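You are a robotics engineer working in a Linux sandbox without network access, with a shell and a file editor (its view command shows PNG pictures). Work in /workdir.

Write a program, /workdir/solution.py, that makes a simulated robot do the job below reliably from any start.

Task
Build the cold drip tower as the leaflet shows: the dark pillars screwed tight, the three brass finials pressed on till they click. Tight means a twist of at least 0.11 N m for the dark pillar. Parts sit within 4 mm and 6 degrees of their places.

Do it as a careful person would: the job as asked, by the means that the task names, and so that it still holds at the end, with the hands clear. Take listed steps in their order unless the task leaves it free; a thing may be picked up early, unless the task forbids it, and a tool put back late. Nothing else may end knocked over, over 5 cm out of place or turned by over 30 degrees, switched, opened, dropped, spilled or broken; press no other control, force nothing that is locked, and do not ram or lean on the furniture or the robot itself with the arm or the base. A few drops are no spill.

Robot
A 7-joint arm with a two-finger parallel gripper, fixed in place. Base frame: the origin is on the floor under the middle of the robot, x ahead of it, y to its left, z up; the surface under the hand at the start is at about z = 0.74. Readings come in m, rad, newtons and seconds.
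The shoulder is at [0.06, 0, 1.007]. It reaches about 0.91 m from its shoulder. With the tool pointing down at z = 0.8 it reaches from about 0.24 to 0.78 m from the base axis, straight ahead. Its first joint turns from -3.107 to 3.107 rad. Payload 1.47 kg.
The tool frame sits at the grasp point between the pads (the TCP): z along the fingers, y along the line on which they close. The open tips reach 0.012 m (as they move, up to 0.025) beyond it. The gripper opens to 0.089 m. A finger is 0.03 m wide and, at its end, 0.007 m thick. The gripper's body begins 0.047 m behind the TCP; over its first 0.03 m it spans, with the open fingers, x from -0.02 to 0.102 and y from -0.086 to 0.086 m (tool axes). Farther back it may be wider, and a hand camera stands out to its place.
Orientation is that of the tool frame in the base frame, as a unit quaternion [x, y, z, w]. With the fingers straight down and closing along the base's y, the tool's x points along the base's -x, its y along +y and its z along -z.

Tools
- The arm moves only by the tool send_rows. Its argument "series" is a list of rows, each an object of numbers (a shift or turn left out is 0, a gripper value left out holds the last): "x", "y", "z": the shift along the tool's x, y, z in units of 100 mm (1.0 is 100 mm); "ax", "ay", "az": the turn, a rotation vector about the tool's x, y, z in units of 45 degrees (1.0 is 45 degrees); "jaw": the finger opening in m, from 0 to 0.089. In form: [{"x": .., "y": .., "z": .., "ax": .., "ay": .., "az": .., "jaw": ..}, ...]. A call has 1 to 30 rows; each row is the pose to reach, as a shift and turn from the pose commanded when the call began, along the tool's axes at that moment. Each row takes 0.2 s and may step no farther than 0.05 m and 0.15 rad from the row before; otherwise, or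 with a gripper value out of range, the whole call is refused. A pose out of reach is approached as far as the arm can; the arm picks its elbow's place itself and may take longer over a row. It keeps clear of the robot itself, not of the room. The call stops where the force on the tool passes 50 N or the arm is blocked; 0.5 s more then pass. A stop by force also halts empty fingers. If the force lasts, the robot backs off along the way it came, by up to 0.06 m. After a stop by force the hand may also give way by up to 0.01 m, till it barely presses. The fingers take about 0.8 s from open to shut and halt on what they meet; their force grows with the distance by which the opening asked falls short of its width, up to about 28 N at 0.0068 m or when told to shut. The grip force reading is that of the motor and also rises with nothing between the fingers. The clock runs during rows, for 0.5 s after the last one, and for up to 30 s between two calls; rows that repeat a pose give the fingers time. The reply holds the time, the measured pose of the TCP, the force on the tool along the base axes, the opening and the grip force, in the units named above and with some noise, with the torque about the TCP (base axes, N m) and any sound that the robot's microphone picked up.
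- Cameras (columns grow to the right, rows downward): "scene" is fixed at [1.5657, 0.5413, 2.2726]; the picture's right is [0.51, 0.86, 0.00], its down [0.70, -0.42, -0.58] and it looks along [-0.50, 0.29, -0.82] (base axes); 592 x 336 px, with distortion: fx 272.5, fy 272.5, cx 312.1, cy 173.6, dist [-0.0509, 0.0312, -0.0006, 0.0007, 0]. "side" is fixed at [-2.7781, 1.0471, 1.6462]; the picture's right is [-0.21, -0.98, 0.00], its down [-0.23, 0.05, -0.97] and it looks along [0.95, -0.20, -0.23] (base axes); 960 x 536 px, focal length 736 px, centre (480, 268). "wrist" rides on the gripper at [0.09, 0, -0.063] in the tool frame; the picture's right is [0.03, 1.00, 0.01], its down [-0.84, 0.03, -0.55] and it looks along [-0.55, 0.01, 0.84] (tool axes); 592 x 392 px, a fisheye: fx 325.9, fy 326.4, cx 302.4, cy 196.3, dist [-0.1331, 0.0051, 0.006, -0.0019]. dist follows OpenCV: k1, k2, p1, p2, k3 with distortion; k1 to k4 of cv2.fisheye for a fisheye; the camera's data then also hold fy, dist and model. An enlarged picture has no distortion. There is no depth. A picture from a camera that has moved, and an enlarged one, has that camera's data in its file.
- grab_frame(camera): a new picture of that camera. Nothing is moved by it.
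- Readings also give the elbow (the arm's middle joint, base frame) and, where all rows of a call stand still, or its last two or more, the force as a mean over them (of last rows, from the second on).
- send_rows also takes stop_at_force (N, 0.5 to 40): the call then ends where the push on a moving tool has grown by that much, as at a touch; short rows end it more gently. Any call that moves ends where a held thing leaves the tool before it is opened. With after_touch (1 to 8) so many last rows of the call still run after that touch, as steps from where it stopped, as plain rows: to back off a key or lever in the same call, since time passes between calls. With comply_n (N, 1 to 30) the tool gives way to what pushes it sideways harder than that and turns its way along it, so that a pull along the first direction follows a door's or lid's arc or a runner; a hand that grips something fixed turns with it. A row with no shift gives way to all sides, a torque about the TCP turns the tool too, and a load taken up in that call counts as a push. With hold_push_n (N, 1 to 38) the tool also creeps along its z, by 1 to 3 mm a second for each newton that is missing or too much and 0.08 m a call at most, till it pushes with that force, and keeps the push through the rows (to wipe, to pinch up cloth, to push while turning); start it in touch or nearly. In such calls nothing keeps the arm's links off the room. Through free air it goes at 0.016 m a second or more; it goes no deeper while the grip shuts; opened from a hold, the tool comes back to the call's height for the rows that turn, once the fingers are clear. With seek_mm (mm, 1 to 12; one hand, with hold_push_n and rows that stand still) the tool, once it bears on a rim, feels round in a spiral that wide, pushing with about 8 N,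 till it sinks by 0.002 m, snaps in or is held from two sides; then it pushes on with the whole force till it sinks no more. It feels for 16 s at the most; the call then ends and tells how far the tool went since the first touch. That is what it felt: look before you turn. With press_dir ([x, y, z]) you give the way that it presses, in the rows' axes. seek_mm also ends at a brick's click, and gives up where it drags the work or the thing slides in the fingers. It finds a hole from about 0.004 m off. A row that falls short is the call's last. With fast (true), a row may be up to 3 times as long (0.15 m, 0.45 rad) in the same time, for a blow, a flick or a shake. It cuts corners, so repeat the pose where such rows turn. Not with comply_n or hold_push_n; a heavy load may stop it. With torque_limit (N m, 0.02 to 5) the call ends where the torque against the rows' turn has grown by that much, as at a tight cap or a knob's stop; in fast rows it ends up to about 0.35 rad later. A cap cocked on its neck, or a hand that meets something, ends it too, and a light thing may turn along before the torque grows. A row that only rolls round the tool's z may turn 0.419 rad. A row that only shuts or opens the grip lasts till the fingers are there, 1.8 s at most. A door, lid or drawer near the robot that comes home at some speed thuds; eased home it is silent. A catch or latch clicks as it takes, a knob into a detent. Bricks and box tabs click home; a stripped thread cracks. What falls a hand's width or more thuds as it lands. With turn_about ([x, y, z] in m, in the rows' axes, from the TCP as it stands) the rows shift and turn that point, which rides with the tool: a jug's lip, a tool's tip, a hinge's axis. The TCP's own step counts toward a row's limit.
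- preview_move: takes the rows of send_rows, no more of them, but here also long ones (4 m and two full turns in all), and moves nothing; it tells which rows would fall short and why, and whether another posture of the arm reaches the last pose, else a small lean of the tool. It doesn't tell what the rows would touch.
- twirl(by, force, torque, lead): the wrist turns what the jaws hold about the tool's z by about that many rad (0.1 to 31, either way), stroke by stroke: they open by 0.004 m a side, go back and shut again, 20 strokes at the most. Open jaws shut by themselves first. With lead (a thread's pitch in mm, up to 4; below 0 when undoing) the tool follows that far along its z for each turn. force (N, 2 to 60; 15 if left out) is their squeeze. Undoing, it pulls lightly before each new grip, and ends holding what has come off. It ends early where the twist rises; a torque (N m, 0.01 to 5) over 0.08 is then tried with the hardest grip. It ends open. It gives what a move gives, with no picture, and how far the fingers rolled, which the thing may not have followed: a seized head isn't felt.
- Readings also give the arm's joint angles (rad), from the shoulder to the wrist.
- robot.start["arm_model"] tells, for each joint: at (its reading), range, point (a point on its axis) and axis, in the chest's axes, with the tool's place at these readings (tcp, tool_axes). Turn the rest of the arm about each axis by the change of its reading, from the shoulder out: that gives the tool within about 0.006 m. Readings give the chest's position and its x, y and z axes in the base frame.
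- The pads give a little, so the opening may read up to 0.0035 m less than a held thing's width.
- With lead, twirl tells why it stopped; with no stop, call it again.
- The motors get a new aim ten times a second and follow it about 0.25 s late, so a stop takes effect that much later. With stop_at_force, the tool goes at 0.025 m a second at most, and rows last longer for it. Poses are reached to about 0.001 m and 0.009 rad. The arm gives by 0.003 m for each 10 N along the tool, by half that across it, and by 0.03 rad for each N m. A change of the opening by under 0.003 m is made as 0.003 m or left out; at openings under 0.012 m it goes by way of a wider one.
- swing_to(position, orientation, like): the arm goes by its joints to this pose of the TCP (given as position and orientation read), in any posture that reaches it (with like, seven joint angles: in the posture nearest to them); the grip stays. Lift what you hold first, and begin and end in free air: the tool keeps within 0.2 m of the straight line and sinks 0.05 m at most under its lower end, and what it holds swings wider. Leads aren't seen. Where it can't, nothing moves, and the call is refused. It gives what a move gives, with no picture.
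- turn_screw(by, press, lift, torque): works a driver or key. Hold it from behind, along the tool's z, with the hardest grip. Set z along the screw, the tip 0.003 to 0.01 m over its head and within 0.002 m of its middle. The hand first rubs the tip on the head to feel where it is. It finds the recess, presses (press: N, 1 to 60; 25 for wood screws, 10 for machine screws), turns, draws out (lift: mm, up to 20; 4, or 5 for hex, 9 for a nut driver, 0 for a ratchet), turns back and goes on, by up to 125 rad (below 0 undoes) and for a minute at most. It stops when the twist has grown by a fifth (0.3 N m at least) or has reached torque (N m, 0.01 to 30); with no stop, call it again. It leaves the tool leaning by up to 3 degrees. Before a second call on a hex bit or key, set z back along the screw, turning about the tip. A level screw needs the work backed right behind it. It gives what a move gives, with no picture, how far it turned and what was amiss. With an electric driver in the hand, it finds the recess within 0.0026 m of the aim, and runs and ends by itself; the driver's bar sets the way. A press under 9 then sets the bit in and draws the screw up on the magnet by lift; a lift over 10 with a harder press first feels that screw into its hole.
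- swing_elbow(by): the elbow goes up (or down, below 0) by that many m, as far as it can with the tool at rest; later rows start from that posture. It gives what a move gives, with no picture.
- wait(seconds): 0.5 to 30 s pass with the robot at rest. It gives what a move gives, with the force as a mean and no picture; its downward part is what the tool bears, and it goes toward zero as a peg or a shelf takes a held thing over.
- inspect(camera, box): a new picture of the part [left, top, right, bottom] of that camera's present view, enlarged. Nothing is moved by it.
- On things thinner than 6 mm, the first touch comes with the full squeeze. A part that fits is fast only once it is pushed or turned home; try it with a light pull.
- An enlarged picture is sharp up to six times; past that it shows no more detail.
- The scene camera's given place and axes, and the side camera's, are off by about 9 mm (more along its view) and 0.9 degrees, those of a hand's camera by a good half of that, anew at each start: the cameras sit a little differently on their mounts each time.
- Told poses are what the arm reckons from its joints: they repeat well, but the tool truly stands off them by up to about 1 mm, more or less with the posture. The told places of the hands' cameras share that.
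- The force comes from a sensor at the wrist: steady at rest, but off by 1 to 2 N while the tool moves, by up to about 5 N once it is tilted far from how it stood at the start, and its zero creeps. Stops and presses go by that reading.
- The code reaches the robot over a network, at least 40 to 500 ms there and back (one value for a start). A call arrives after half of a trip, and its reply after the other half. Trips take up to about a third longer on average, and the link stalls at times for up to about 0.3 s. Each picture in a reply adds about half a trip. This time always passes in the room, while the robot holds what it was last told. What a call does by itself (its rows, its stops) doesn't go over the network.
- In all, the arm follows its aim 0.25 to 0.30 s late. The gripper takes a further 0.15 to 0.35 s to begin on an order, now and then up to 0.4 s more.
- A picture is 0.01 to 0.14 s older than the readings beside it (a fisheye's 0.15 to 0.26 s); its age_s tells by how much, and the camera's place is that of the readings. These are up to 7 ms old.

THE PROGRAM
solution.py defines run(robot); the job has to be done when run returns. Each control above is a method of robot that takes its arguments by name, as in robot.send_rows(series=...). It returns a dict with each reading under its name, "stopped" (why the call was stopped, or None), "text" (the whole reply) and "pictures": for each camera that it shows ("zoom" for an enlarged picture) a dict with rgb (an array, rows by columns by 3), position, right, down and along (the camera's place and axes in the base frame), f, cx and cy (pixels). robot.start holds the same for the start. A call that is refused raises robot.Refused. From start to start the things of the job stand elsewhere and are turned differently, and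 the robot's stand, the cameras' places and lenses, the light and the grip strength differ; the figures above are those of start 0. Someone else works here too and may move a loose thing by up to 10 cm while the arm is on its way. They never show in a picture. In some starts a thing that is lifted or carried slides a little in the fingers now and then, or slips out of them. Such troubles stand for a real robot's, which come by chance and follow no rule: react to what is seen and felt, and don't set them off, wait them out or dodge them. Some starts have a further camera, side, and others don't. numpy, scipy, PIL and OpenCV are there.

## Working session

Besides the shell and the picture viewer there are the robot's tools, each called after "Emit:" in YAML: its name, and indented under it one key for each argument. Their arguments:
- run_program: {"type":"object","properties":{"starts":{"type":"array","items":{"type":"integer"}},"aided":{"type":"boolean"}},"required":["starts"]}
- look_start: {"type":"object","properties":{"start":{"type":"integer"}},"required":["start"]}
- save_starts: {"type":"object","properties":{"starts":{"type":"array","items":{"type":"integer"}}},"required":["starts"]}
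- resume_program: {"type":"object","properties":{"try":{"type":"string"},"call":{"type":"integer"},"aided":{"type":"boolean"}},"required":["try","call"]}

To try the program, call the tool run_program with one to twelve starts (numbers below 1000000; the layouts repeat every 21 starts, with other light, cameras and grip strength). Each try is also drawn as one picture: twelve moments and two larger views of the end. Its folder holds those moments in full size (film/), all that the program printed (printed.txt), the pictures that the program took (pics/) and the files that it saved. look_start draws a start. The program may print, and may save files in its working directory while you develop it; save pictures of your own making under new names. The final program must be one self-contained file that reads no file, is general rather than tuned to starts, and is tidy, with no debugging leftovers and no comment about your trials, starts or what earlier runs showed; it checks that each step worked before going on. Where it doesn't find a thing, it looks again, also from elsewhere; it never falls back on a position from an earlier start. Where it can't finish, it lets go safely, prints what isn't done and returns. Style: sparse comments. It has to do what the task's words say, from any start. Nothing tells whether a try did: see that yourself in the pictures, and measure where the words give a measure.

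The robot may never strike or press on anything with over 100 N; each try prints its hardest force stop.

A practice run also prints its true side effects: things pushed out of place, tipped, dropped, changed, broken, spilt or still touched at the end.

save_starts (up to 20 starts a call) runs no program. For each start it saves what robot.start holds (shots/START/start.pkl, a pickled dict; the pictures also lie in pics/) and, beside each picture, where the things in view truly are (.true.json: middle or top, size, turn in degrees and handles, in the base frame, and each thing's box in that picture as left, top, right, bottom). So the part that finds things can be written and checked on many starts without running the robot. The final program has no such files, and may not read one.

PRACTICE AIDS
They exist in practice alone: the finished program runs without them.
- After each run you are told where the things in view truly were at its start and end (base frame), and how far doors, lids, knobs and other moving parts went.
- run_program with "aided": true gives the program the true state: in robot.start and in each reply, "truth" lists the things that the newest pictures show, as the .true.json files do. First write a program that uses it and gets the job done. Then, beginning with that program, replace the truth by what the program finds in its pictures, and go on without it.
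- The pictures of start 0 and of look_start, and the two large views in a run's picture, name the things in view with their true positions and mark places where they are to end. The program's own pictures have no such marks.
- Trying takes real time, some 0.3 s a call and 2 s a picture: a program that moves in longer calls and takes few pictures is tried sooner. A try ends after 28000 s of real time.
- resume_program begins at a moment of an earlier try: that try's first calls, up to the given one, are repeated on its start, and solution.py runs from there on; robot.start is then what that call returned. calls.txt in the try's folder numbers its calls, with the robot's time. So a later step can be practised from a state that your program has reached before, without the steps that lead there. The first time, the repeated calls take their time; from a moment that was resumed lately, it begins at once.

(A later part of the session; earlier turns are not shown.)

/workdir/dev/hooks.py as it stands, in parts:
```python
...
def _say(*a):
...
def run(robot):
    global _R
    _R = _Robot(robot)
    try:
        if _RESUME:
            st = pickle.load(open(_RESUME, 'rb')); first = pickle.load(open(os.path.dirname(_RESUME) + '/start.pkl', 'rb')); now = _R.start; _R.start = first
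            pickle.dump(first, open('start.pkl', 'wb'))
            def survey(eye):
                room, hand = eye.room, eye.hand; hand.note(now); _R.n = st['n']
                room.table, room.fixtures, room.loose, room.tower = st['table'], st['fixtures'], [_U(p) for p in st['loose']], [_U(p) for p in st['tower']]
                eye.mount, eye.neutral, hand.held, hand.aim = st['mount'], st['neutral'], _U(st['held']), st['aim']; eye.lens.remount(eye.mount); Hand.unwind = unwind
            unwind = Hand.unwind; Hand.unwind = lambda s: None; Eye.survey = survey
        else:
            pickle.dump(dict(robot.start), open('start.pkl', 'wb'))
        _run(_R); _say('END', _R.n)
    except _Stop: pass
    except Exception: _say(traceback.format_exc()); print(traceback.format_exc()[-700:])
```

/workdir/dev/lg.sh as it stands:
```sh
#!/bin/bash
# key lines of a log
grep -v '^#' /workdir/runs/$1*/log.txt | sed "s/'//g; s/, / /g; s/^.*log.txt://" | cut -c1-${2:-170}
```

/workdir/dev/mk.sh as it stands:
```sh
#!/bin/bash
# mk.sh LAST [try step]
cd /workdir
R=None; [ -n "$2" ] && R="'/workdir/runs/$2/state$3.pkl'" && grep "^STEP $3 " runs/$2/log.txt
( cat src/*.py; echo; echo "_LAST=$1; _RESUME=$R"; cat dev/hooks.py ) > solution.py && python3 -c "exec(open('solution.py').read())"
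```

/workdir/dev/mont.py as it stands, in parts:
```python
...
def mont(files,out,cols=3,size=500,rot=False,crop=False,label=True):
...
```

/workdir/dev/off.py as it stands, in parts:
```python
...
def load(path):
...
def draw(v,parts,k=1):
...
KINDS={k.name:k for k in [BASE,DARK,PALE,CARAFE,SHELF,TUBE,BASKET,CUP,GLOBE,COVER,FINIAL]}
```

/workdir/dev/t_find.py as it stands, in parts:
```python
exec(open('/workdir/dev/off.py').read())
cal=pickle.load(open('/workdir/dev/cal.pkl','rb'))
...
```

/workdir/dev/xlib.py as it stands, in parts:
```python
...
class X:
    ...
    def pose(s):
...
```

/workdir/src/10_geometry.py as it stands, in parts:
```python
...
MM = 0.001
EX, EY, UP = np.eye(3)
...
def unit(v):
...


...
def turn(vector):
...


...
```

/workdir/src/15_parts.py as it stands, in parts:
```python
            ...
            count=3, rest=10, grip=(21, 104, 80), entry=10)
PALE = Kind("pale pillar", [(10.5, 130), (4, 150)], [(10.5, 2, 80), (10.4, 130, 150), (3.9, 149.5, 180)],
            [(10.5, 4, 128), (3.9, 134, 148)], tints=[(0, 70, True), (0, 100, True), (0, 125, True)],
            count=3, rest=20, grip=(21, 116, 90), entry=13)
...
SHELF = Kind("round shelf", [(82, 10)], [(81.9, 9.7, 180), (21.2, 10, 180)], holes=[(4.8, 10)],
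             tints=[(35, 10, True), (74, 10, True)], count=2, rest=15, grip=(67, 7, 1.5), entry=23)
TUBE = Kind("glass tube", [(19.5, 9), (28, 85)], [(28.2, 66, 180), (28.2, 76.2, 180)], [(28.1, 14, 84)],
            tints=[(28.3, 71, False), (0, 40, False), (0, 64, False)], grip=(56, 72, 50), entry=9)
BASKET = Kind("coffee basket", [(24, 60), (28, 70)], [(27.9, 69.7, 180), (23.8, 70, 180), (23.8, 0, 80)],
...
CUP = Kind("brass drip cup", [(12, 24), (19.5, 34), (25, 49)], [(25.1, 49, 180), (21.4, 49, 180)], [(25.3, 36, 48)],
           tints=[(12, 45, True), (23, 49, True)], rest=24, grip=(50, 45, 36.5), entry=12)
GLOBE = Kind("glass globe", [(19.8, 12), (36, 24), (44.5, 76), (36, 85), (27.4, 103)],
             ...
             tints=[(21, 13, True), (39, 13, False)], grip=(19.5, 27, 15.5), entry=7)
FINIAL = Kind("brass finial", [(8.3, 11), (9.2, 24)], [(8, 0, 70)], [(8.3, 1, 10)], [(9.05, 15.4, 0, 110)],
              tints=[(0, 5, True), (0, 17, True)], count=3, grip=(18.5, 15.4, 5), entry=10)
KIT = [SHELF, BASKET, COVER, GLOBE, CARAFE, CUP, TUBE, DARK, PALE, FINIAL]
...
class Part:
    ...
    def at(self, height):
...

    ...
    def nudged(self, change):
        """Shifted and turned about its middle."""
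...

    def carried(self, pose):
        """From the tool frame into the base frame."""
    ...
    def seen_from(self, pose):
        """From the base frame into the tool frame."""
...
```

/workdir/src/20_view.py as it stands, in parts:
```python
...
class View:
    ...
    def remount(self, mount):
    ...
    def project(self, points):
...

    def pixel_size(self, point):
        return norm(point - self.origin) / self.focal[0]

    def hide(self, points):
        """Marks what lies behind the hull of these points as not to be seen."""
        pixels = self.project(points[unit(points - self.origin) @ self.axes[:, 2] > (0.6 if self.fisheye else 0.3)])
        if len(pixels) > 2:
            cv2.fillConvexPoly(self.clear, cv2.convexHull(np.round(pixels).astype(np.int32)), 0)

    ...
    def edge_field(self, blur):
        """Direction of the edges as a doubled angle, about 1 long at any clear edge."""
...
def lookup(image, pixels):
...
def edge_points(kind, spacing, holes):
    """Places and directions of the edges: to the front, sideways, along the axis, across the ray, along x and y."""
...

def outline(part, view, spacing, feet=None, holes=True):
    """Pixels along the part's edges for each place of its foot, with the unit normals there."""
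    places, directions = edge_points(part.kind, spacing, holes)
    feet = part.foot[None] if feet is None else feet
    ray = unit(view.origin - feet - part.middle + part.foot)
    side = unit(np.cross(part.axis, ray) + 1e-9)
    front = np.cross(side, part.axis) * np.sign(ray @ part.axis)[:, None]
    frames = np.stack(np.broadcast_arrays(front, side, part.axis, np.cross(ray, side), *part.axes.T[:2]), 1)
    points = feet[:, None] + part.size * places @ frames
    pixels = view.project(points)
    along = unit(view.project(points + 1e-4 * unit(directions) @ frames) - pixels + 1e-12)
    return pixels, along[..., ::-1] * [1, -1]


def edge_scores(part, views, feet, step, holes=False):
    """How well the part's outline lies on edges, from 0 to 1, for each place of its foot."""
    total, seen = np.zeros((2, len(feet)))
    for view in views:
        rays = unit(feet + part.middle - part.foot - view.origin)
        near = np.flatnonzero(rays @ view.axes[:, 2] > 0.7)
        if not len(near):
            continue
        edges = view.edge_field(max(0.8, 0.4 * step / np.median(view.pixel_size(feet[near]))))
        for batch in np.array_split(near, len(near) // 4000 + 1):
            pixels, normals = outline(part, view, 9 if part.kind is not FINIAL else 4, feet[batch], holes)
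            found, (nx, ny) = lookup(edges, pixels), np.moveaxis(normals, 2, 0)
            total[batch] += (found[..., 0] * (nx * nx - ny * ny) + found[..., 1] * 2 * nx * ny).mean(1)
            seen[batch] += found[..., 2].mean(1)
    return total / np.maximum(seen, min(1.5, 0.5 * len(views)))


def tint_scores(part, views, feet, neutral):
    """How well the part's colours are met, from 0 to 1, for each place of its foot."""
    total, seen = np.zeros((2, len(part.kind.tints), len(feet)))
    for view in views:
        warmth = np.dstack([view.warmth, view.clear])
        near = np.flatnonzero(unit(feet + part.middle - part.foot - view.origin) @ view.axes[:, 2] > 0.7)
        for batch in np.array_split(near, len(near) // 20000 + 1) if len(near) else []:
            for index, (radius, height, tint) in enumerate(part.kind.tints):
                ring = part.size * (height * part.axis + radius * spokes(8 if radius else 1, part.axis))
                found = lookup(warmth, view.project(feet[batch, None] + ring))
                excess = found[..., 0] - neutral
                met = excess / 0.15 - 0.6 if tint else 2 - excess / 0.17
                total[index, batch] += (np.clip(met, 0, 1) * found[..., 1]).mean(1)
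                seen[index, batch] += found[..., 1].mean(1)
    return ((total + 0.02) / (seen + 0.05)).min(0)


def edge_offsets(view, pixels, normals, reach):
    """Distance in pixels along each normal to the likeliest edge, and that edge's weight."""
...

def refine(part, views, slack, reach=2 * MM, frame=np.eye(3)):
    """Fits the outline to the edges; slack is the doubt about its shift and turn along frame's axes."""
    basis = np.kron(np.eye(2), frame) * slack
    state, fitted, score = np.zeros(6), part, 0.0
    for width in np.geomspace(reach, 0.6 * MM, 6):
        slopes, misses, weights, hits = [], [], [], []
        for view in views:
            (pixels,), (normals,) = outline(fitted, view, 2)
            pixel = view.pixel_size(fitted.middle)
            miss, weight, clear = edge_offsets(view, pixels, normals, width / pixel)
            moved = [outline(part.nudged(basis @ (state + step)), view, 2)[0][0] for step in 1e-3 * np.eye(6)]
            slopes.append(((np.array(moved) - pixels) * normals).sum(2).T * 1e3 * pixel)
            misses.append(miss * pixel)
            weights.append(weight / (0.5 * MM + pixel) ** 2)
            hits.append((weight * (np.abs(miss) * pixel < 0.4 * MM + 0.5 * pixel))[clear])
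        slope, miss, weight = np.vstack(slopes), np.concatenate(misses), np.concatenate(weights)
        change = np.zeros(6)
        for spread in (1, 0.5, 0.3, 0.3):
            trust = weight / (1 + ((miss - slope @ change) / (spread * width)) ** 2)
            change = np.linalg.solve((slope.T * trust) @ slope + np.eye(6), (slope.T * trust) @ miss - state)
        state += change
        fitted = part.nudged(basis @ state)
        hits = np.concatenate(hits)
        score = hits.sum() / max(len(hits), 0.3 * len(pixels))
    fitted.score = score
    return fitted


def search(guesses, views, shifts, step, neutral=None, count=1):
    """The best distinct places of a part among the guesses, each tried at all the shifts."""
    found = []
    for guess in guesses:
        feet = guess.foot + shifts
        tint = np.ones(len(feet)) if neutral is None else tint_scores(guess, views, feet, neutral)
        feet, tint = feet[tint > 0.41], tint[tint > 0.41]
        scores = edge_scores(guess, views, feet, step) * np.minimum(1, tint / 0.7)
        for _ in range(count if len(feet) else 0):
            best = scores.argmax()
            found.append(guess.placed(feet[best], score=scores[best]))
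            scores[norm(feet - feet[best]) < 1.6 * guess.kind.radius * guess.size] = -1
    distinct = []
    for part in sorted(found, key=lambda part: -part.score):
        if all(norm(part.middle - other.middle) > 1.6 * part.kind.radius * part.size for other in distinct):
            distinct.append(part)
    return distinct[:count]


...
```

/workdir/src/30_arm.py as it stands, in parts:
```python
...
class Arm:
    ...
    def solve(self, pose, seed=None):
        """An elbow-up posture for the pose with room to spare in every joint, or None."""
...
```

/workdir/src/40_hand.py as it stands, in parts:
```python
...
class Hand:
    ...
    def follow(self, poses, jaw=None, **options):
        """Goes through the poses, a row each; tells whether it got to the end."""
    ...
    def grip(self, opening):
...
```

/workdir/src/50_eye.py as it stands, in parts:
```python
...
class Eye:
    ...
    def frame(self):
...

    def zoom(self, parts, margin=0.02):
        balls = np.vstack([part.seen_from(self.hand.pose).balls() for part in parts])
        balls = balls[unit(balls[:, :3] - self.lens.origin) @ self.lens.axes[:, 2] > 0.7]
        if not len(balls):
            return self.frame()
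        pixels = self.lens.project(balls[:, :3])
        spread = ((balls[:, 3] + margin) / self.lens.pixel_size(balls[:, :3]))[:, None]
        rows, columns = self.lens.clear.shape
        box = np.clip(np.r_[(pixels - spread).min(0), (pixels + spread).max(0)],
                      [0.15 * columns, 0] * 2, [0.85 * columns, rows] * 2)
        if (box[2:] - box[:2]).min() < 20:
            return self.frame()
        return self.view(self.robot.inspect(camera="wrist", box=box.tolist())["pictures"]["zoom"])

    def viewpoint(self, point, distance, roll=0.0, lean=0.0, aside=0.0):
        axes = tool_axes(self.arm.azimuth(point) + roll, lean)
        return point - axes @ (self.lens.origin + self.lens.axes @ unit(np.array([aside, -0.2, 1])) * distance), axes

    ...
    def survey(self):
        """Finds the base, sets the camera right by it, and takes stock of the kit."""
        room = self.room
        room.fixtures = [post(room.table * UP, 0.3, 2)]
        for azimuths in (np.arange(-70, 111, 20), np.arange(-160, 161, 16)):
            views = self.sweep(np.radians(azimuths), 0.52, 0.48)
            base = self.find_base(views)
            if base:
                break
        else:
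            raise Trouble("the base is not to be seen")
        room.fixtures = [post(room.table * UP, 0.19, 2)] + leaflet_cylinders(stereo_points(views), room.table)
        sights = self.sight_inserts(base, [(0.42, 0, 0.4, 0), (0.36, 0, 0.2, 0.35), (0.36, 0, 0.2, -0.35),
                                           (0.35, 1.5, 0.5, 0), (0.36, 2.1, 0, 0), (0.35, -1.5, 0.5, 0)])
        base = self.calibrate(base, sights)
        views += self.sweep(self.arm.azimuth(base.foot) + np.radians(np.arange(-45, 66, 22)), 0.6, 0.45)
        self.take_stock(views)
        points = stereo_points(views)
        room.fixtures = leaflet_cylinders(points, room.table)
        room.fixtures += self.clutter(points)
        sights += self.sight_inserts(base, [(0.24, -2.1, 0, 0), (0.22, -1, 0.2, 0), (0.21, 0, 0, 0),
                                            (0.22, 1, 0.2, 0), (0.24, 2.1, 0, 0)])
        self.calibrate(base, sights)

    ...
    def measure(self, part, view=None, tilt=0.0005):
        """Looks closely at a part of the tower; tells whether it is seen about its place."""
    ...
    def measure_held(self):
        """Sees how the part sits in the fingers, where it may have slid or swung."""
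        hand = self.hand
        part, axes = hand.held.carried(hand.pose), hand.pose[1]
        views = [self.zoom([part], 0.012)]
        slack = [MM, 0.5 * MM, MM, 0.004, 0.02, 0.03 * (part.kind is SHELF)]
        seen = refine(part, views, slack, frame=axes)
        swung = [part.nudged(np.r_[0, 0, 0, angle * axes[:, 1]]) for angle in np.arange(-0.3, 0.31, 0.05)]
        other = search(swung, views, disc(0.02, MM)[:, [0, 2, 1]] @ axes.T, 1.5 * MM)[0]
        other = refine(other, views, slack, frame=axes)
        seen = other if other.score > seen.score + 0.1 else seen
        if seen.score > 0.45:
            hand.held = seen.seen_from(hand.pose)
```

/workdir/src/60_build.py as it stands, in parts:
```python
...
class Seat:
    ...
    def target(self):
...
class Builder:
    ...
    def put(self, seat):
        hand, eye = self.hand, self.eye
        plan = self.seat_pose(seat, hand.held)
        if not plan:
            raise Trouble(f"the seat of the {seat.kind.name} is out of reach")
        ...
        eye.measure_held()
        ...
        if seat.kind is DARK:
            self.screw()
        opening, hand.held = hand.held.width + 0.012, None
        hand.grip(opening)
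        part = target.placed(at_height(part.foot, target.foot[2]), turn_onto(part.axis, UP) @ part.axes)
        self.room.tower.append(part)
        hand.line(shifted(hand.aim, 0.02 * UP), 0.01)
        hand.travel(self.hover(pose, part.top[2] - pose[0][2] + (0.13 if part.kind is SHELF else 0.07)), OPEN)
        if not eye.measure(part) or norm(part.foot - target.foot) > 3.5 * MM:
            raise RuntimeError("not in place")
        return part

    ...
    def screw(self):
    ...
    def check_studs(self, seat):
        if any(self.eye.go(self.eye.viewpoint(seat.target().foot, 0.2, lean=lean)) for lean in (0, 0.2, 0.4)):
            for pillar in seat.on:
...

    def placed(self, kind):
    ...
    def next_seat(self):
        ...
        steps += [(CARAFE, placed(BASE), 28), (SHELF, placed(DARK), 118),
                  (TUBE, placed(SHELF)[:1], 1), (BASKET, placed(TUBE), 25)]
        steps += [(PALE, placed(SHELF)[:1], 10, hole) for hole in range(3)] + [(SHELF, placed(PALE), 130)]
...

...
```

View /tmp/a.png

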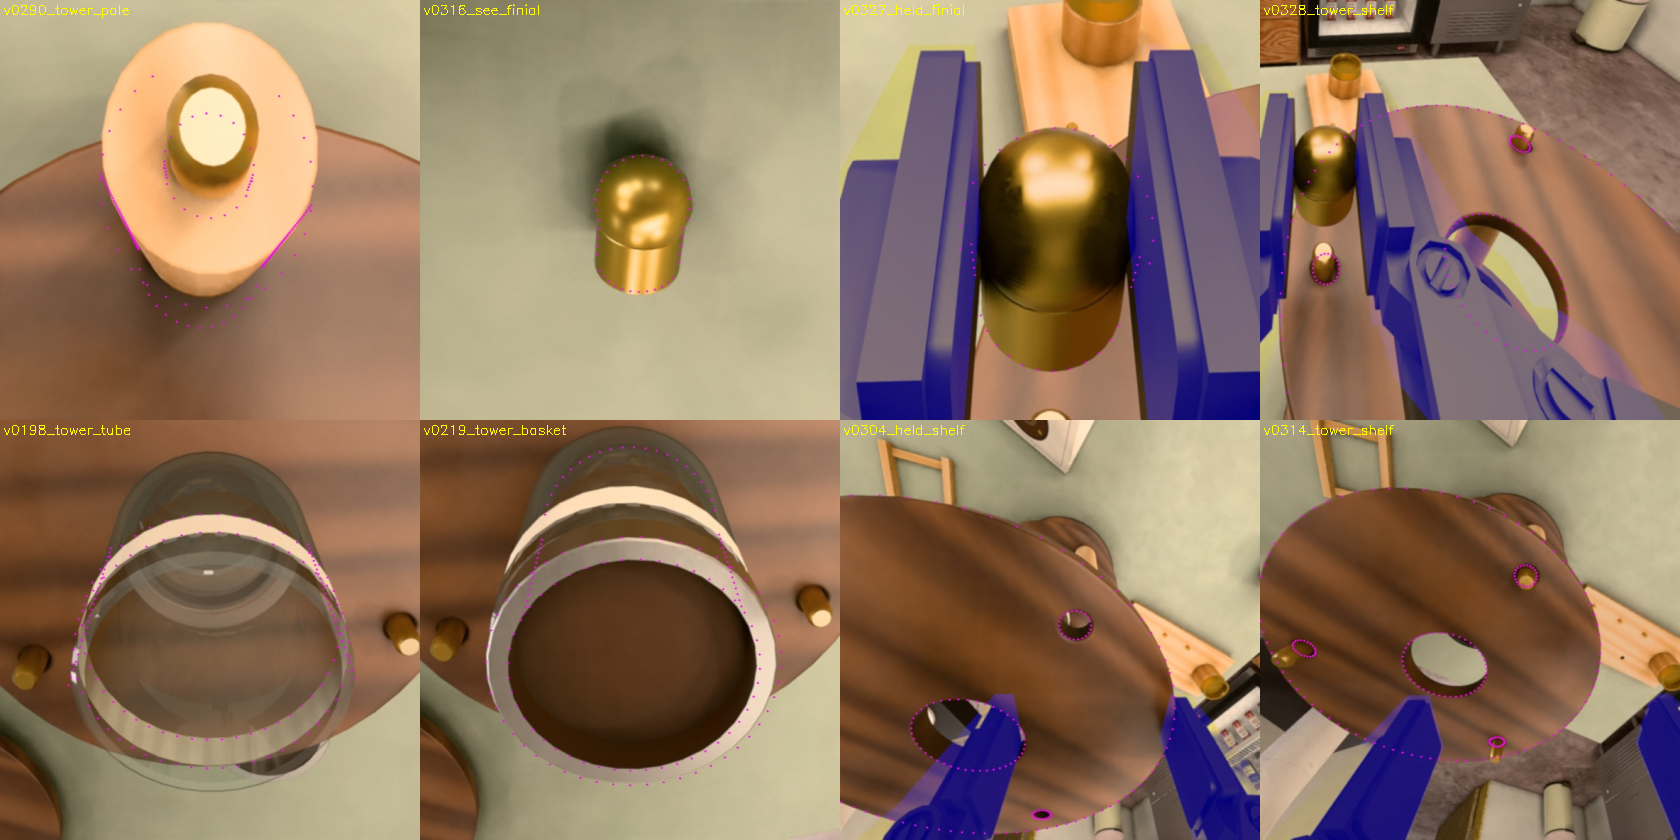

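```bash
cd /workdir && python3 - <<'E'
s=open('src/20_view.py').read()
a=s.index("def outline("); b=s.index("def tint_scores")
s=s[:a]+'''def outline(part, view, spacing, feet=None, holes=True):
    """For each place of the part's foot: pixels along its edges, their normals, and their shares of its length."""
    places, directions = edge_points(part.kind, spacing, holes)
    feet = part.foot[None] if feet is None else feet
    ray = unit(view.origin - feet - part.middle + part.foot)
    side = unit(np.cross(part.axis, ray) + 1e-9)
    front = np.cross(side, part.axis) * np.sign(ray @ part.axis)[:, None]
    frames = np.stack(np.broadcast_arrays(front, side, part.axis, np.cross(ray, side), *part.axes.T[:2]), 1)
    points, directions = feet[:, None] + part.size * places @ frames, directions @ frames
    pixels = view.project(points)
    along = unit(view.project(points + 1e-4 * directions) - pixels + 1e-12)
    lengths = np.sqrt(1.001 - (directions * unit(points - view.origin)).sum(2) ** 2)
    return pixels, along[..., ::-1] * [1, -1], lengths / lengths.sum(1, keepdims=True)


def edge_scores(part, views, feet, step):
    """How well the part's outline lies on edges, from 0 to 1, for each place of its foot."""
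    total, seen = np.zeros((2, len(feet)))
    for view in views:
        near = view.facing(feet + part.middle - part.foot)
        if not len(near):
            continue
        edges = view.edge_field(max(0.8, 0.4 * step / np.median(view.pixel_size(feet[near]))))
        for batch in np.array_split(near, len(near) // 4000 + 1):
            pixels, normals, shares = outline(part, view, 4 if part.kind is FINIAL else 9, feet[batch], False)
            found, (nx, ny) = lookup(edges, pixels), np.moveaxis(normals, 2, 0)
            total[batch] += (shares * (found[..., 0] * (nx * nx - ny * ny) + found[..., 1] * 2 * nx * ny)).sum(1)
            seen[batch] += (shares * found[..., 2]).sum(1)
    return total / np.maximum(seen, min(1.5, 0.8 * seen.max(initial=0.3)))


'''+s[b:]
s=s.replace("near = np.flatnonzero(unit(feet + part.middle - part.foot - view.origin) @ view.axes[:, 2] > 0.7)","near = view.facing(feet + part.middle - part.foot)")
s=s.replace("    def pixel_size(","""    def facing(self, points, least=0.7):
        return np.flatnonzero(unit(points - self.origin) @ self.axes[:, 2] > least)

    def pixel_size(""")
s=s.replace("points[unit(points - self.origin) @ self.axes[:, 2] > (0.6 if self.fisheye else 0.3)]","points[self.facing(points, 0.6 if self.fisheye else 0.3)]")
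a=s.index("def refine("); b=s.index("def search")
s=s[:a]+'''def refine(part, views, slack, reach=2 * MM, frame=np.eye(3)):
    """Fits the outline to the edges; slack is the doubt about its shift and turn along frame's axes."""
    basis = np.kron(np.eye(2), frame) * slack
    state, fitted = np.zeros(6), part
    for width in np.geomspace(reach, 0.6 * MM, 6):
        slopes, misses, weights, met, seen = [], [], [], 0, 0
        for view in views:
            (pixels,), (normals,), (shares,) = outline(fitted, view, 2)
            pixel = view.pixel_size(fitted.middle)
            miss, weight, clear = edge_offsets(view, pixels, normals, width / pixel)
            moved = [outline(part.nudged(basis @ (state + step)), view, 2)[0][0] for step in 1e-3 * np.eye(6)]
            slopes.append(((np.array(moved) - pixels) * normals).sum(2).T * 1e3 * pixel)
            misses.append(miss * pixel)
            weights.append(weight * shares / shares.max() / (0.5 * MM + pixel) ** 2)
            met += shares @ (weight * (np.abs(miss) * pixel < 0.4 * MM + 0.5 * pixel))
            seen += shares @ clear
        slope, miss, weight = np.vstack(slopes), np.concatenate(misses), np.concatenate(weights)
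        change = np.zeros(6)
        for spread in (1, 0.5, 0.3, 0.3):
            trust = weight / (1 + ((miss - slope @ change) / (spread * width)) ** 2)
            change = np.linalg.solve((slope.T * trust) @ slope + np.eye(6), (slope.T * trust) @ miss - state)
        state += change
        fitted = part.nudged(basis @ state)
        fitted.score = met / max(seen, 0.3)
    return fitted


'''+s[b:]
open('src/20_view.py','w').write(s)
s=open('src/50_eye.py').read()
a=s.index("    def zoom("); b=s.index("    def viewpoint")
s=s[:a]+'''    def zoom(self, parts, margin=0.02):
        balls = np.vstack([part.seen_from(self.hand.pose).balls() for part in parts])
        balls = balls[self.lens.facing(balls[:, :3])]
        if not len(balls):
            return self.frame()
        pixels = self.lens.project(balls[:, :3])
        spread = ((balls[:, 3] + margin) / self.lens.pixel_size(balls[:, :3]))[:, None]
        rows, columns = self.lens.clear.shape
        limits = np.array([[0.15 * columns, 0], [0.85 * columns, rows]])
        low, high = np.clip([(pixels - spread).min(0), (pixels + spread).max(0)], *limits)
        middle = np.clip((low + high) / 2, limits[0] + 60, limits[1] - 60)
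        box = np.r_[np.minimum(low, middle - 60), np.maximum(high, middle + 60)]
        return self.view(self.robot.inspect(camera="wrist", box=box.tolist())["pictures"]["zoom"])

'''+s[b:]
open('src/50_eye.py','w').write(s)
s=open('src/15_parts.py').read()
s=s.replace("[(19.5, 9), (28, 85)]","[(19.5, 12), (28, 85)]").replace("entry=9)","entry=12)").replace("(28.1, 14, 84)","(28.1, 15, 84)")
open('src/15_parts.py','w').write(s)
s=open('src/60_build.py').read()
s=s.replace("placed(SHELF)[:1], 1)","placed(SHELF)[:1], -2)")
open('src/60_build.py','w').write(s)
E
cat > dev/rp.py <<'E'
exec(open('/workdir/dev/off.py').read())
_U=lambda t:t and Part(KINDS[t[0]],*t[1:]); _say=print
_f = lambda v, k=1e3, n=1: str(np.round(np.asarray(v, float) * k, n).tolist()).replace(' ', '')
def rdir(run): return sorted(glob.glob(f'/workdir/runs/{run}')+glob.glob(f'/workdir/runs/{run}_*'))[0]
def builder(run,st):
    class R: start=pickle.load(open(rdir(run)+'/start.pkl','rb'))
    if isinstance(st,int): st=pickle.load(open(rdir(run)+f'/state{st}.pkl','rb'))
    b=Builder(R); room,eye,hand=b.room,b.eye,b.hand
    room.table, room.fixtures, room.loose, room.tower = st['table'], st['fixtures'], [_U(p) for p in st['loose']], [_U(p) for p in st['tower']]
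    eye.mount, eye.neutral, hand.held, hand.aim = st['mount'], st['neutral'], _U(st['held']), st['aim']; eye.lens.remount(eye.mount); hand.pose=hand.aim
    return b
def replay(run,n):
    p=pickle.load(open(rdir(run)+f'/p{n:04d}.pkl','rb')); p['rgb']=cv2.imdecode(p['rgb'],1); b=builder(run,p['state'])
    b.hand.pose,b.hand.opening,b.hand.joints=p['pose'],p['jaw'],p['q']; b.v=b.eye.view(p); b.eye.zoom=lambda *a,**k:b.v; b.eye.frame=lambda:b.v
    return b
E
cat > /tmp/d9.py <<'E'
exec(open('/workdir/dev/rp.py').read())
b=replay('015',327); h=b.hand; p=h.held.carried(h.pose); v=b.v
print(_f(h.held.foot),_f(h.held.axis,1,3),v.focal)
f=refine(p,[v],[MM,0.5*MM,MM,0.004,0.02,0],frame=h.pose[1]); print(f.score,_f(f.seen_from(h.pose).foot-h.held.foot),_f(f.seen_from(h.pose).axis,1,3))
g=refine(p,[v],[5*MM,0.5*MM,5*MM,0.004,0.2,0],frame=h.pose[1]); print(g.score,_f(g.seen_from(h.pose).foot-h.held.foot),_f(g.seen_from(h.pose).axis,1,3))
ims=[draw(v,[p]),draw(v,[f])]
b=replay('015',290); p=b.placed(PALE)[0]; x=p.foot; b.eye.measure(p,tilt=0.015); print(p.score,_f(p.foot-x),p.axis); ims.append(draw(b.v,[p]))
mont(ims,'/tmp/a.png',3,500)
E
python3 /tmp/d9.py
```

```text
[-21.6,-0.0,17.7] [0.997,-0.0,-0.071] [1167.6 1167.6]
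0.6993881039165455 [0.4,-0.1,-0.7] [0.998,0.0,-0.06]
0.9827947022874688 [2.9,-0.2,-2.5] [1.0,0.0,0.011]
0.7804169489835581 [-0.1,-0.3,0.0] [0.00085948 0.00102645 0.9999991 ]
```

View /tmp/a.png

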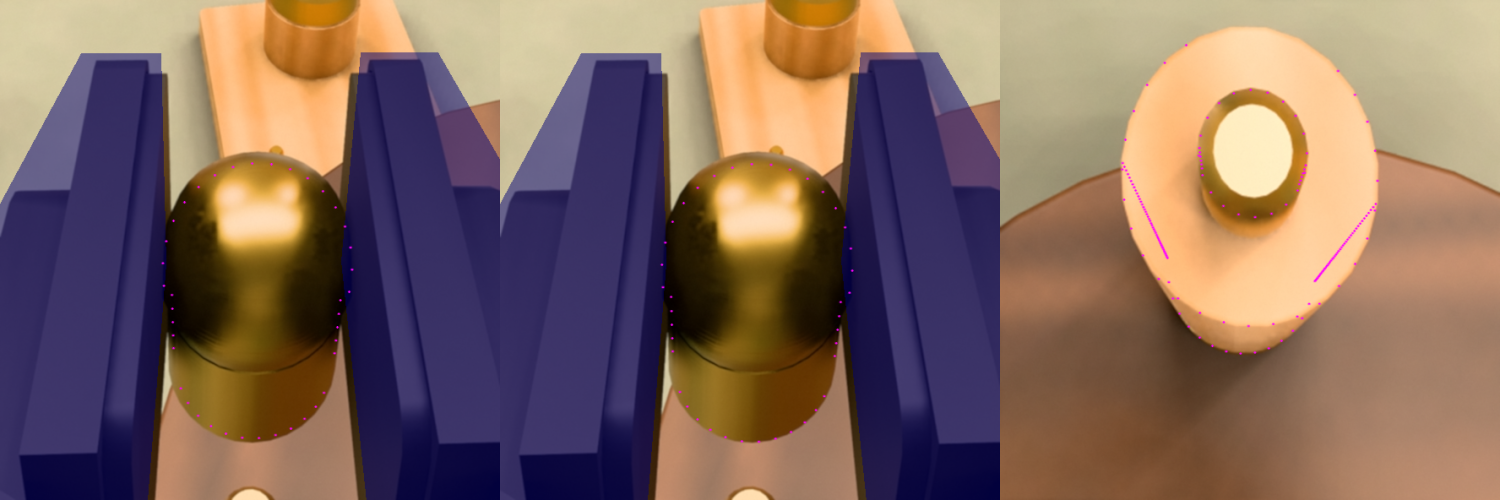

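```bash
cd /workdir && python3 - <<'E'
s=open('src/15_parts.py').read()
s=s.replace("[(8.3, 11), (9.2, 24)], [(8, 0, 70)], [(8.3, 1, 10)], [(9.05, 15.4, 0, 110)]","[(8.5, 11), (9.3, 24)], [(8.2, 0, 70)], [(8.45, 1, 10)], [(9.35, 15.4, 0, 110)]").replace("grip=(18.5,","grip=(19,").replace("(3.9, 149.5, 180)","(3.9, 149.2, 180)")
open('src/15_parts.py','w').write(s)
s=open('src/50_eye.py').read()
a=s.index("        swung = [part"); b=s.index("        if seen.score > 0.45:")
s=s[:a]+'''        if seen.score < 0.75:
            pivot = part.at(part.kind.grip[1])
            swings = [turn(angle * axes[:, 1]) for angle in np.arange(-0.3, 0.31, 0.03)]
            swung = [part.placed(pivot + swing @ (part.foot - pivot), swing @ part.axes) for swing in swings]
            slides = [MM * (down * -UP + across * np.cross(UP, axes[:, 1])) for down in range(-3, 20) for across in range(-3, 4)]
            other = refine(search(swung, views, np.array(slides), 1.5 * MM)[0], views, slack, frame=axes)
            seen = other if other.score > seen.score + 0.12 else seen
'''+s[b:]
open('src/50_eye.py','w').write(s)
s=open('src/60_build.py').read()
s=s.replace('''            self.screw()
''','''            self.screw()
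        if seat.kind is FINIAL:
            for force in (10, 20, 30, 38):
                hand.follow([hand.aim] * 6, hold_push_n=force, press_dir=(-UP @ hand.aim[1]).tolist())
                if "click" in hand.reading["text"]:
                    _say(hand.reading.keys())
                    break
            hand.follow([hand.aim] * 8, hold_push_n=1, press_dir=(-UP @ hand.aim[1]).tolist())
''')
s=s.replace("seat.target().foot, 0.2, lean","seat.target().foot, 0.23, lean")
open('src/60_build.py','w').write(s)
E
cp runs/013_start3/start.pkl /tmp/; dev/mk.sh 20 015_start3 12; grep -n '^ *31[345]\|^ *16[234]' runs/015_start3/calls.txt | cut -c1-100
```

```text
STEP 12 brass finial after call 314 cpu 13
162:162 567.3 s send_rows
163:163 569.4 s send_rows
164:164 571.3 s send_rows
313:313 834.1 s send_rows
314:314 834.2 s inspect
315:315 840.8 s send_rows
```

Emit:
resume_program:
  try: "015_start3"
  call: 314

```text
start 3: the program ran to its end; ended at 888 s after 27 calls; force stops 0; side effects: none; picture: runs/016_start3/film.png
truly, at the start (base frame, m): tower base middle [0.601, 0.195, 0.768], turned -63.0 degrees; glass carafe middle [0.488, -0.093, 0.799], turned -4.0 degrees; round shelf middle [0.304, 0.271, 0.77], turned -87.0 degrees; round shelf middle [0.476, 0.362, 0.77], turned -7.0 degrees; glass tube middle [0.357, 0.091, 0.795], turned -173.0 degrees; coffee basket middle [0.485, 0.112, 0.787], turned 30.0 degrees; pale pillar middle [0.723, 0.031, 0.852], turned -143.0 degrees; pale pillar middle [0.74, -0.003, 0.852], turned 57.0 degrees; pale pillar middle [0.807, -0.063, 0.852], turned -152.0 degrees; brass drip cup middle [0.82, -0.137, 0.802], turned -23.0 degrees; glass globe middle [0.093, 0.408, 0.805], turned 148.0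 degrees; globe cover middle [0.249, 0.524, 0.767], turned 25.0 degrees; dark pillar middle [0.658, 0.01, 0.836], turned -87.0 degrees; dark pillar middle [0.699, -0.04, 0.836], turned -19.0 degrees; dark pillar middle [0.74, -0.09, 0.836], turned -122.0 degrees; brass finial middle [0.179, 0.394, 0.759], turned -60.0 degrees
truly, at the end (base frame, m): tower base middle [0.601, 0.194, 0.768], turned -63.0 degrees; glass carafe middle [0.601, 0.194, 0.829], turned 36.0 degrees; round shelf middle [0.6, 0.194, 1.052], turned -62.0 degrees; round shelf middle [0.601, 0.194, 0.901], turned -63.0 degrees; glass tube middle [0.601, 0.193, 0.94], turned -173.0 degrees; coffee basket middle [0.602, 0.192, 0.959], turned 171.0 degrees; pale pillar middle [0.54, 0.233, 0.988], turned -52.0 degrees; pale pillar middle [0.597, 0.122, 0.988], turned 67.0 degrees; pale pillar middle [0.664, 0.227, 0.988], turned -121.0 degrees; brass drip cup middle [0.82, -0.137, 0.802], turned -23.0 degrees; glass globe middle [0.093, 0.408, 0.805], turned 148.0 degrees; globe cover middle [0.249, 0.524, 0.767], turned 25.0 degrees; dark pillar middle [0.664, 0.227, 0.845], turned -58.0 degrees; dark pillar middle [0.541, 0.233, 0.845], turned -31.0 degrees; dark pillar middle [0.597, 0.123, 0.845], turned -126.0 degrees; brass finial middle [0.179, 0.394, 0.759], turned -60.0 degrees
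Traceback (most recent call last):
  File "solution.py", line 1337, in run
    _run(_R); _say('END', _R.n)
    ~~~~^^^^
  File "solution.py", line 1251, in run
    Builder(robot).build()
    ~~~~~~~~~~~~~~~~~~~~^^
  File "solution.py", line 1247, in build
    self.install(seat)
    ~~~~~~~~~~~~^^^^^^
  File "solution.py", line 1320, in _inst
    return _install(s, seat)
  File "solution.py", line 1217, in install
    return self.put(seat)
           ~~~~~~~~^^^^^^
  File "solution.py", line 1185, in put
    raise RuntimeError("not in place")
RuntimeError: not in place
```

```bash
cd /workdir && dev/lg.sh 016 | grep -v '^    \|File'; grep hold_push runs/016*/log.txt | cut -c1-250
```

```text
STEP 12 brass finial after call 314 cpu 0
  confirm 316 finial (1.0 [365.7,591.1,757.8] moved [2.0,-2.0,0.0] axis [-0.295,0.953,0.071])
  held 325 finial 0.98 foot moved [0.5,0.1,-1.0] turned [-0.0,-0.015,-0.0]
  measure 326 shelf True 0.79 [599.3,192.7,1046.1] moved [0.4,-0.8,0.0] axis [0.0,0.0] spin 28.1
  inserted [ 0.2 -0.3  2.1] [0.52 0.53 0.88]
  measure 341 finial False 0.0 [662.3,225.9,1056.9] moved [0.0,0.0,0.0] axis [-0.0,-0.0] spin -59.6
Traceback (most recent call last):
RuntimeError: not in place

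#332 874s put 6 {'hold_push_n': 10} p[655.0,239.3,1080.7] F[0.7,0.8,7.9] T[-0.11,-0.04,-0.06] w20.3 q[1.2,0.9,-0.7,1.2,-1.0,1.5,1.9] 
#333 876s put 6 {'hold_push_n': 20} p[655.4,238.5,1079.3] F[0.9,1.4,16.9] T[-0.23,-0.11,-0.05] w20.3 q[1.2,0.9,-0.7,1.2,-1.0,1.5,1.9] heard: snap
#334 877s put 6 {'hold_push_n': 30} p[655.8,239.3,1076.5] F[1.6,2.2,26.1] T[0.08,0.36,-0.01] w20.3 q[1.2,0.9,-0.7,1.2,-1.0,1.5,1.9] 
#335 879s put 6 {'hold_push_n': 38} p[655.8,239.3,1074.9] F[2.3,3.3,35.4] T[0.31,0.92,-0.01] w20.3 q[1.2,0.9,-0.7,1.2,-1.0,1.5,1.9] 
#336 882s put 8 {'hold_push_n': 1} p[654.4,239.9,1075.7] F[2.2,1.6,7.3] T[0.22,0.14,-0.06] w20.3 q[1.2,0.9,-0.7,1.2,-1.0,1.5,1.9] 
```

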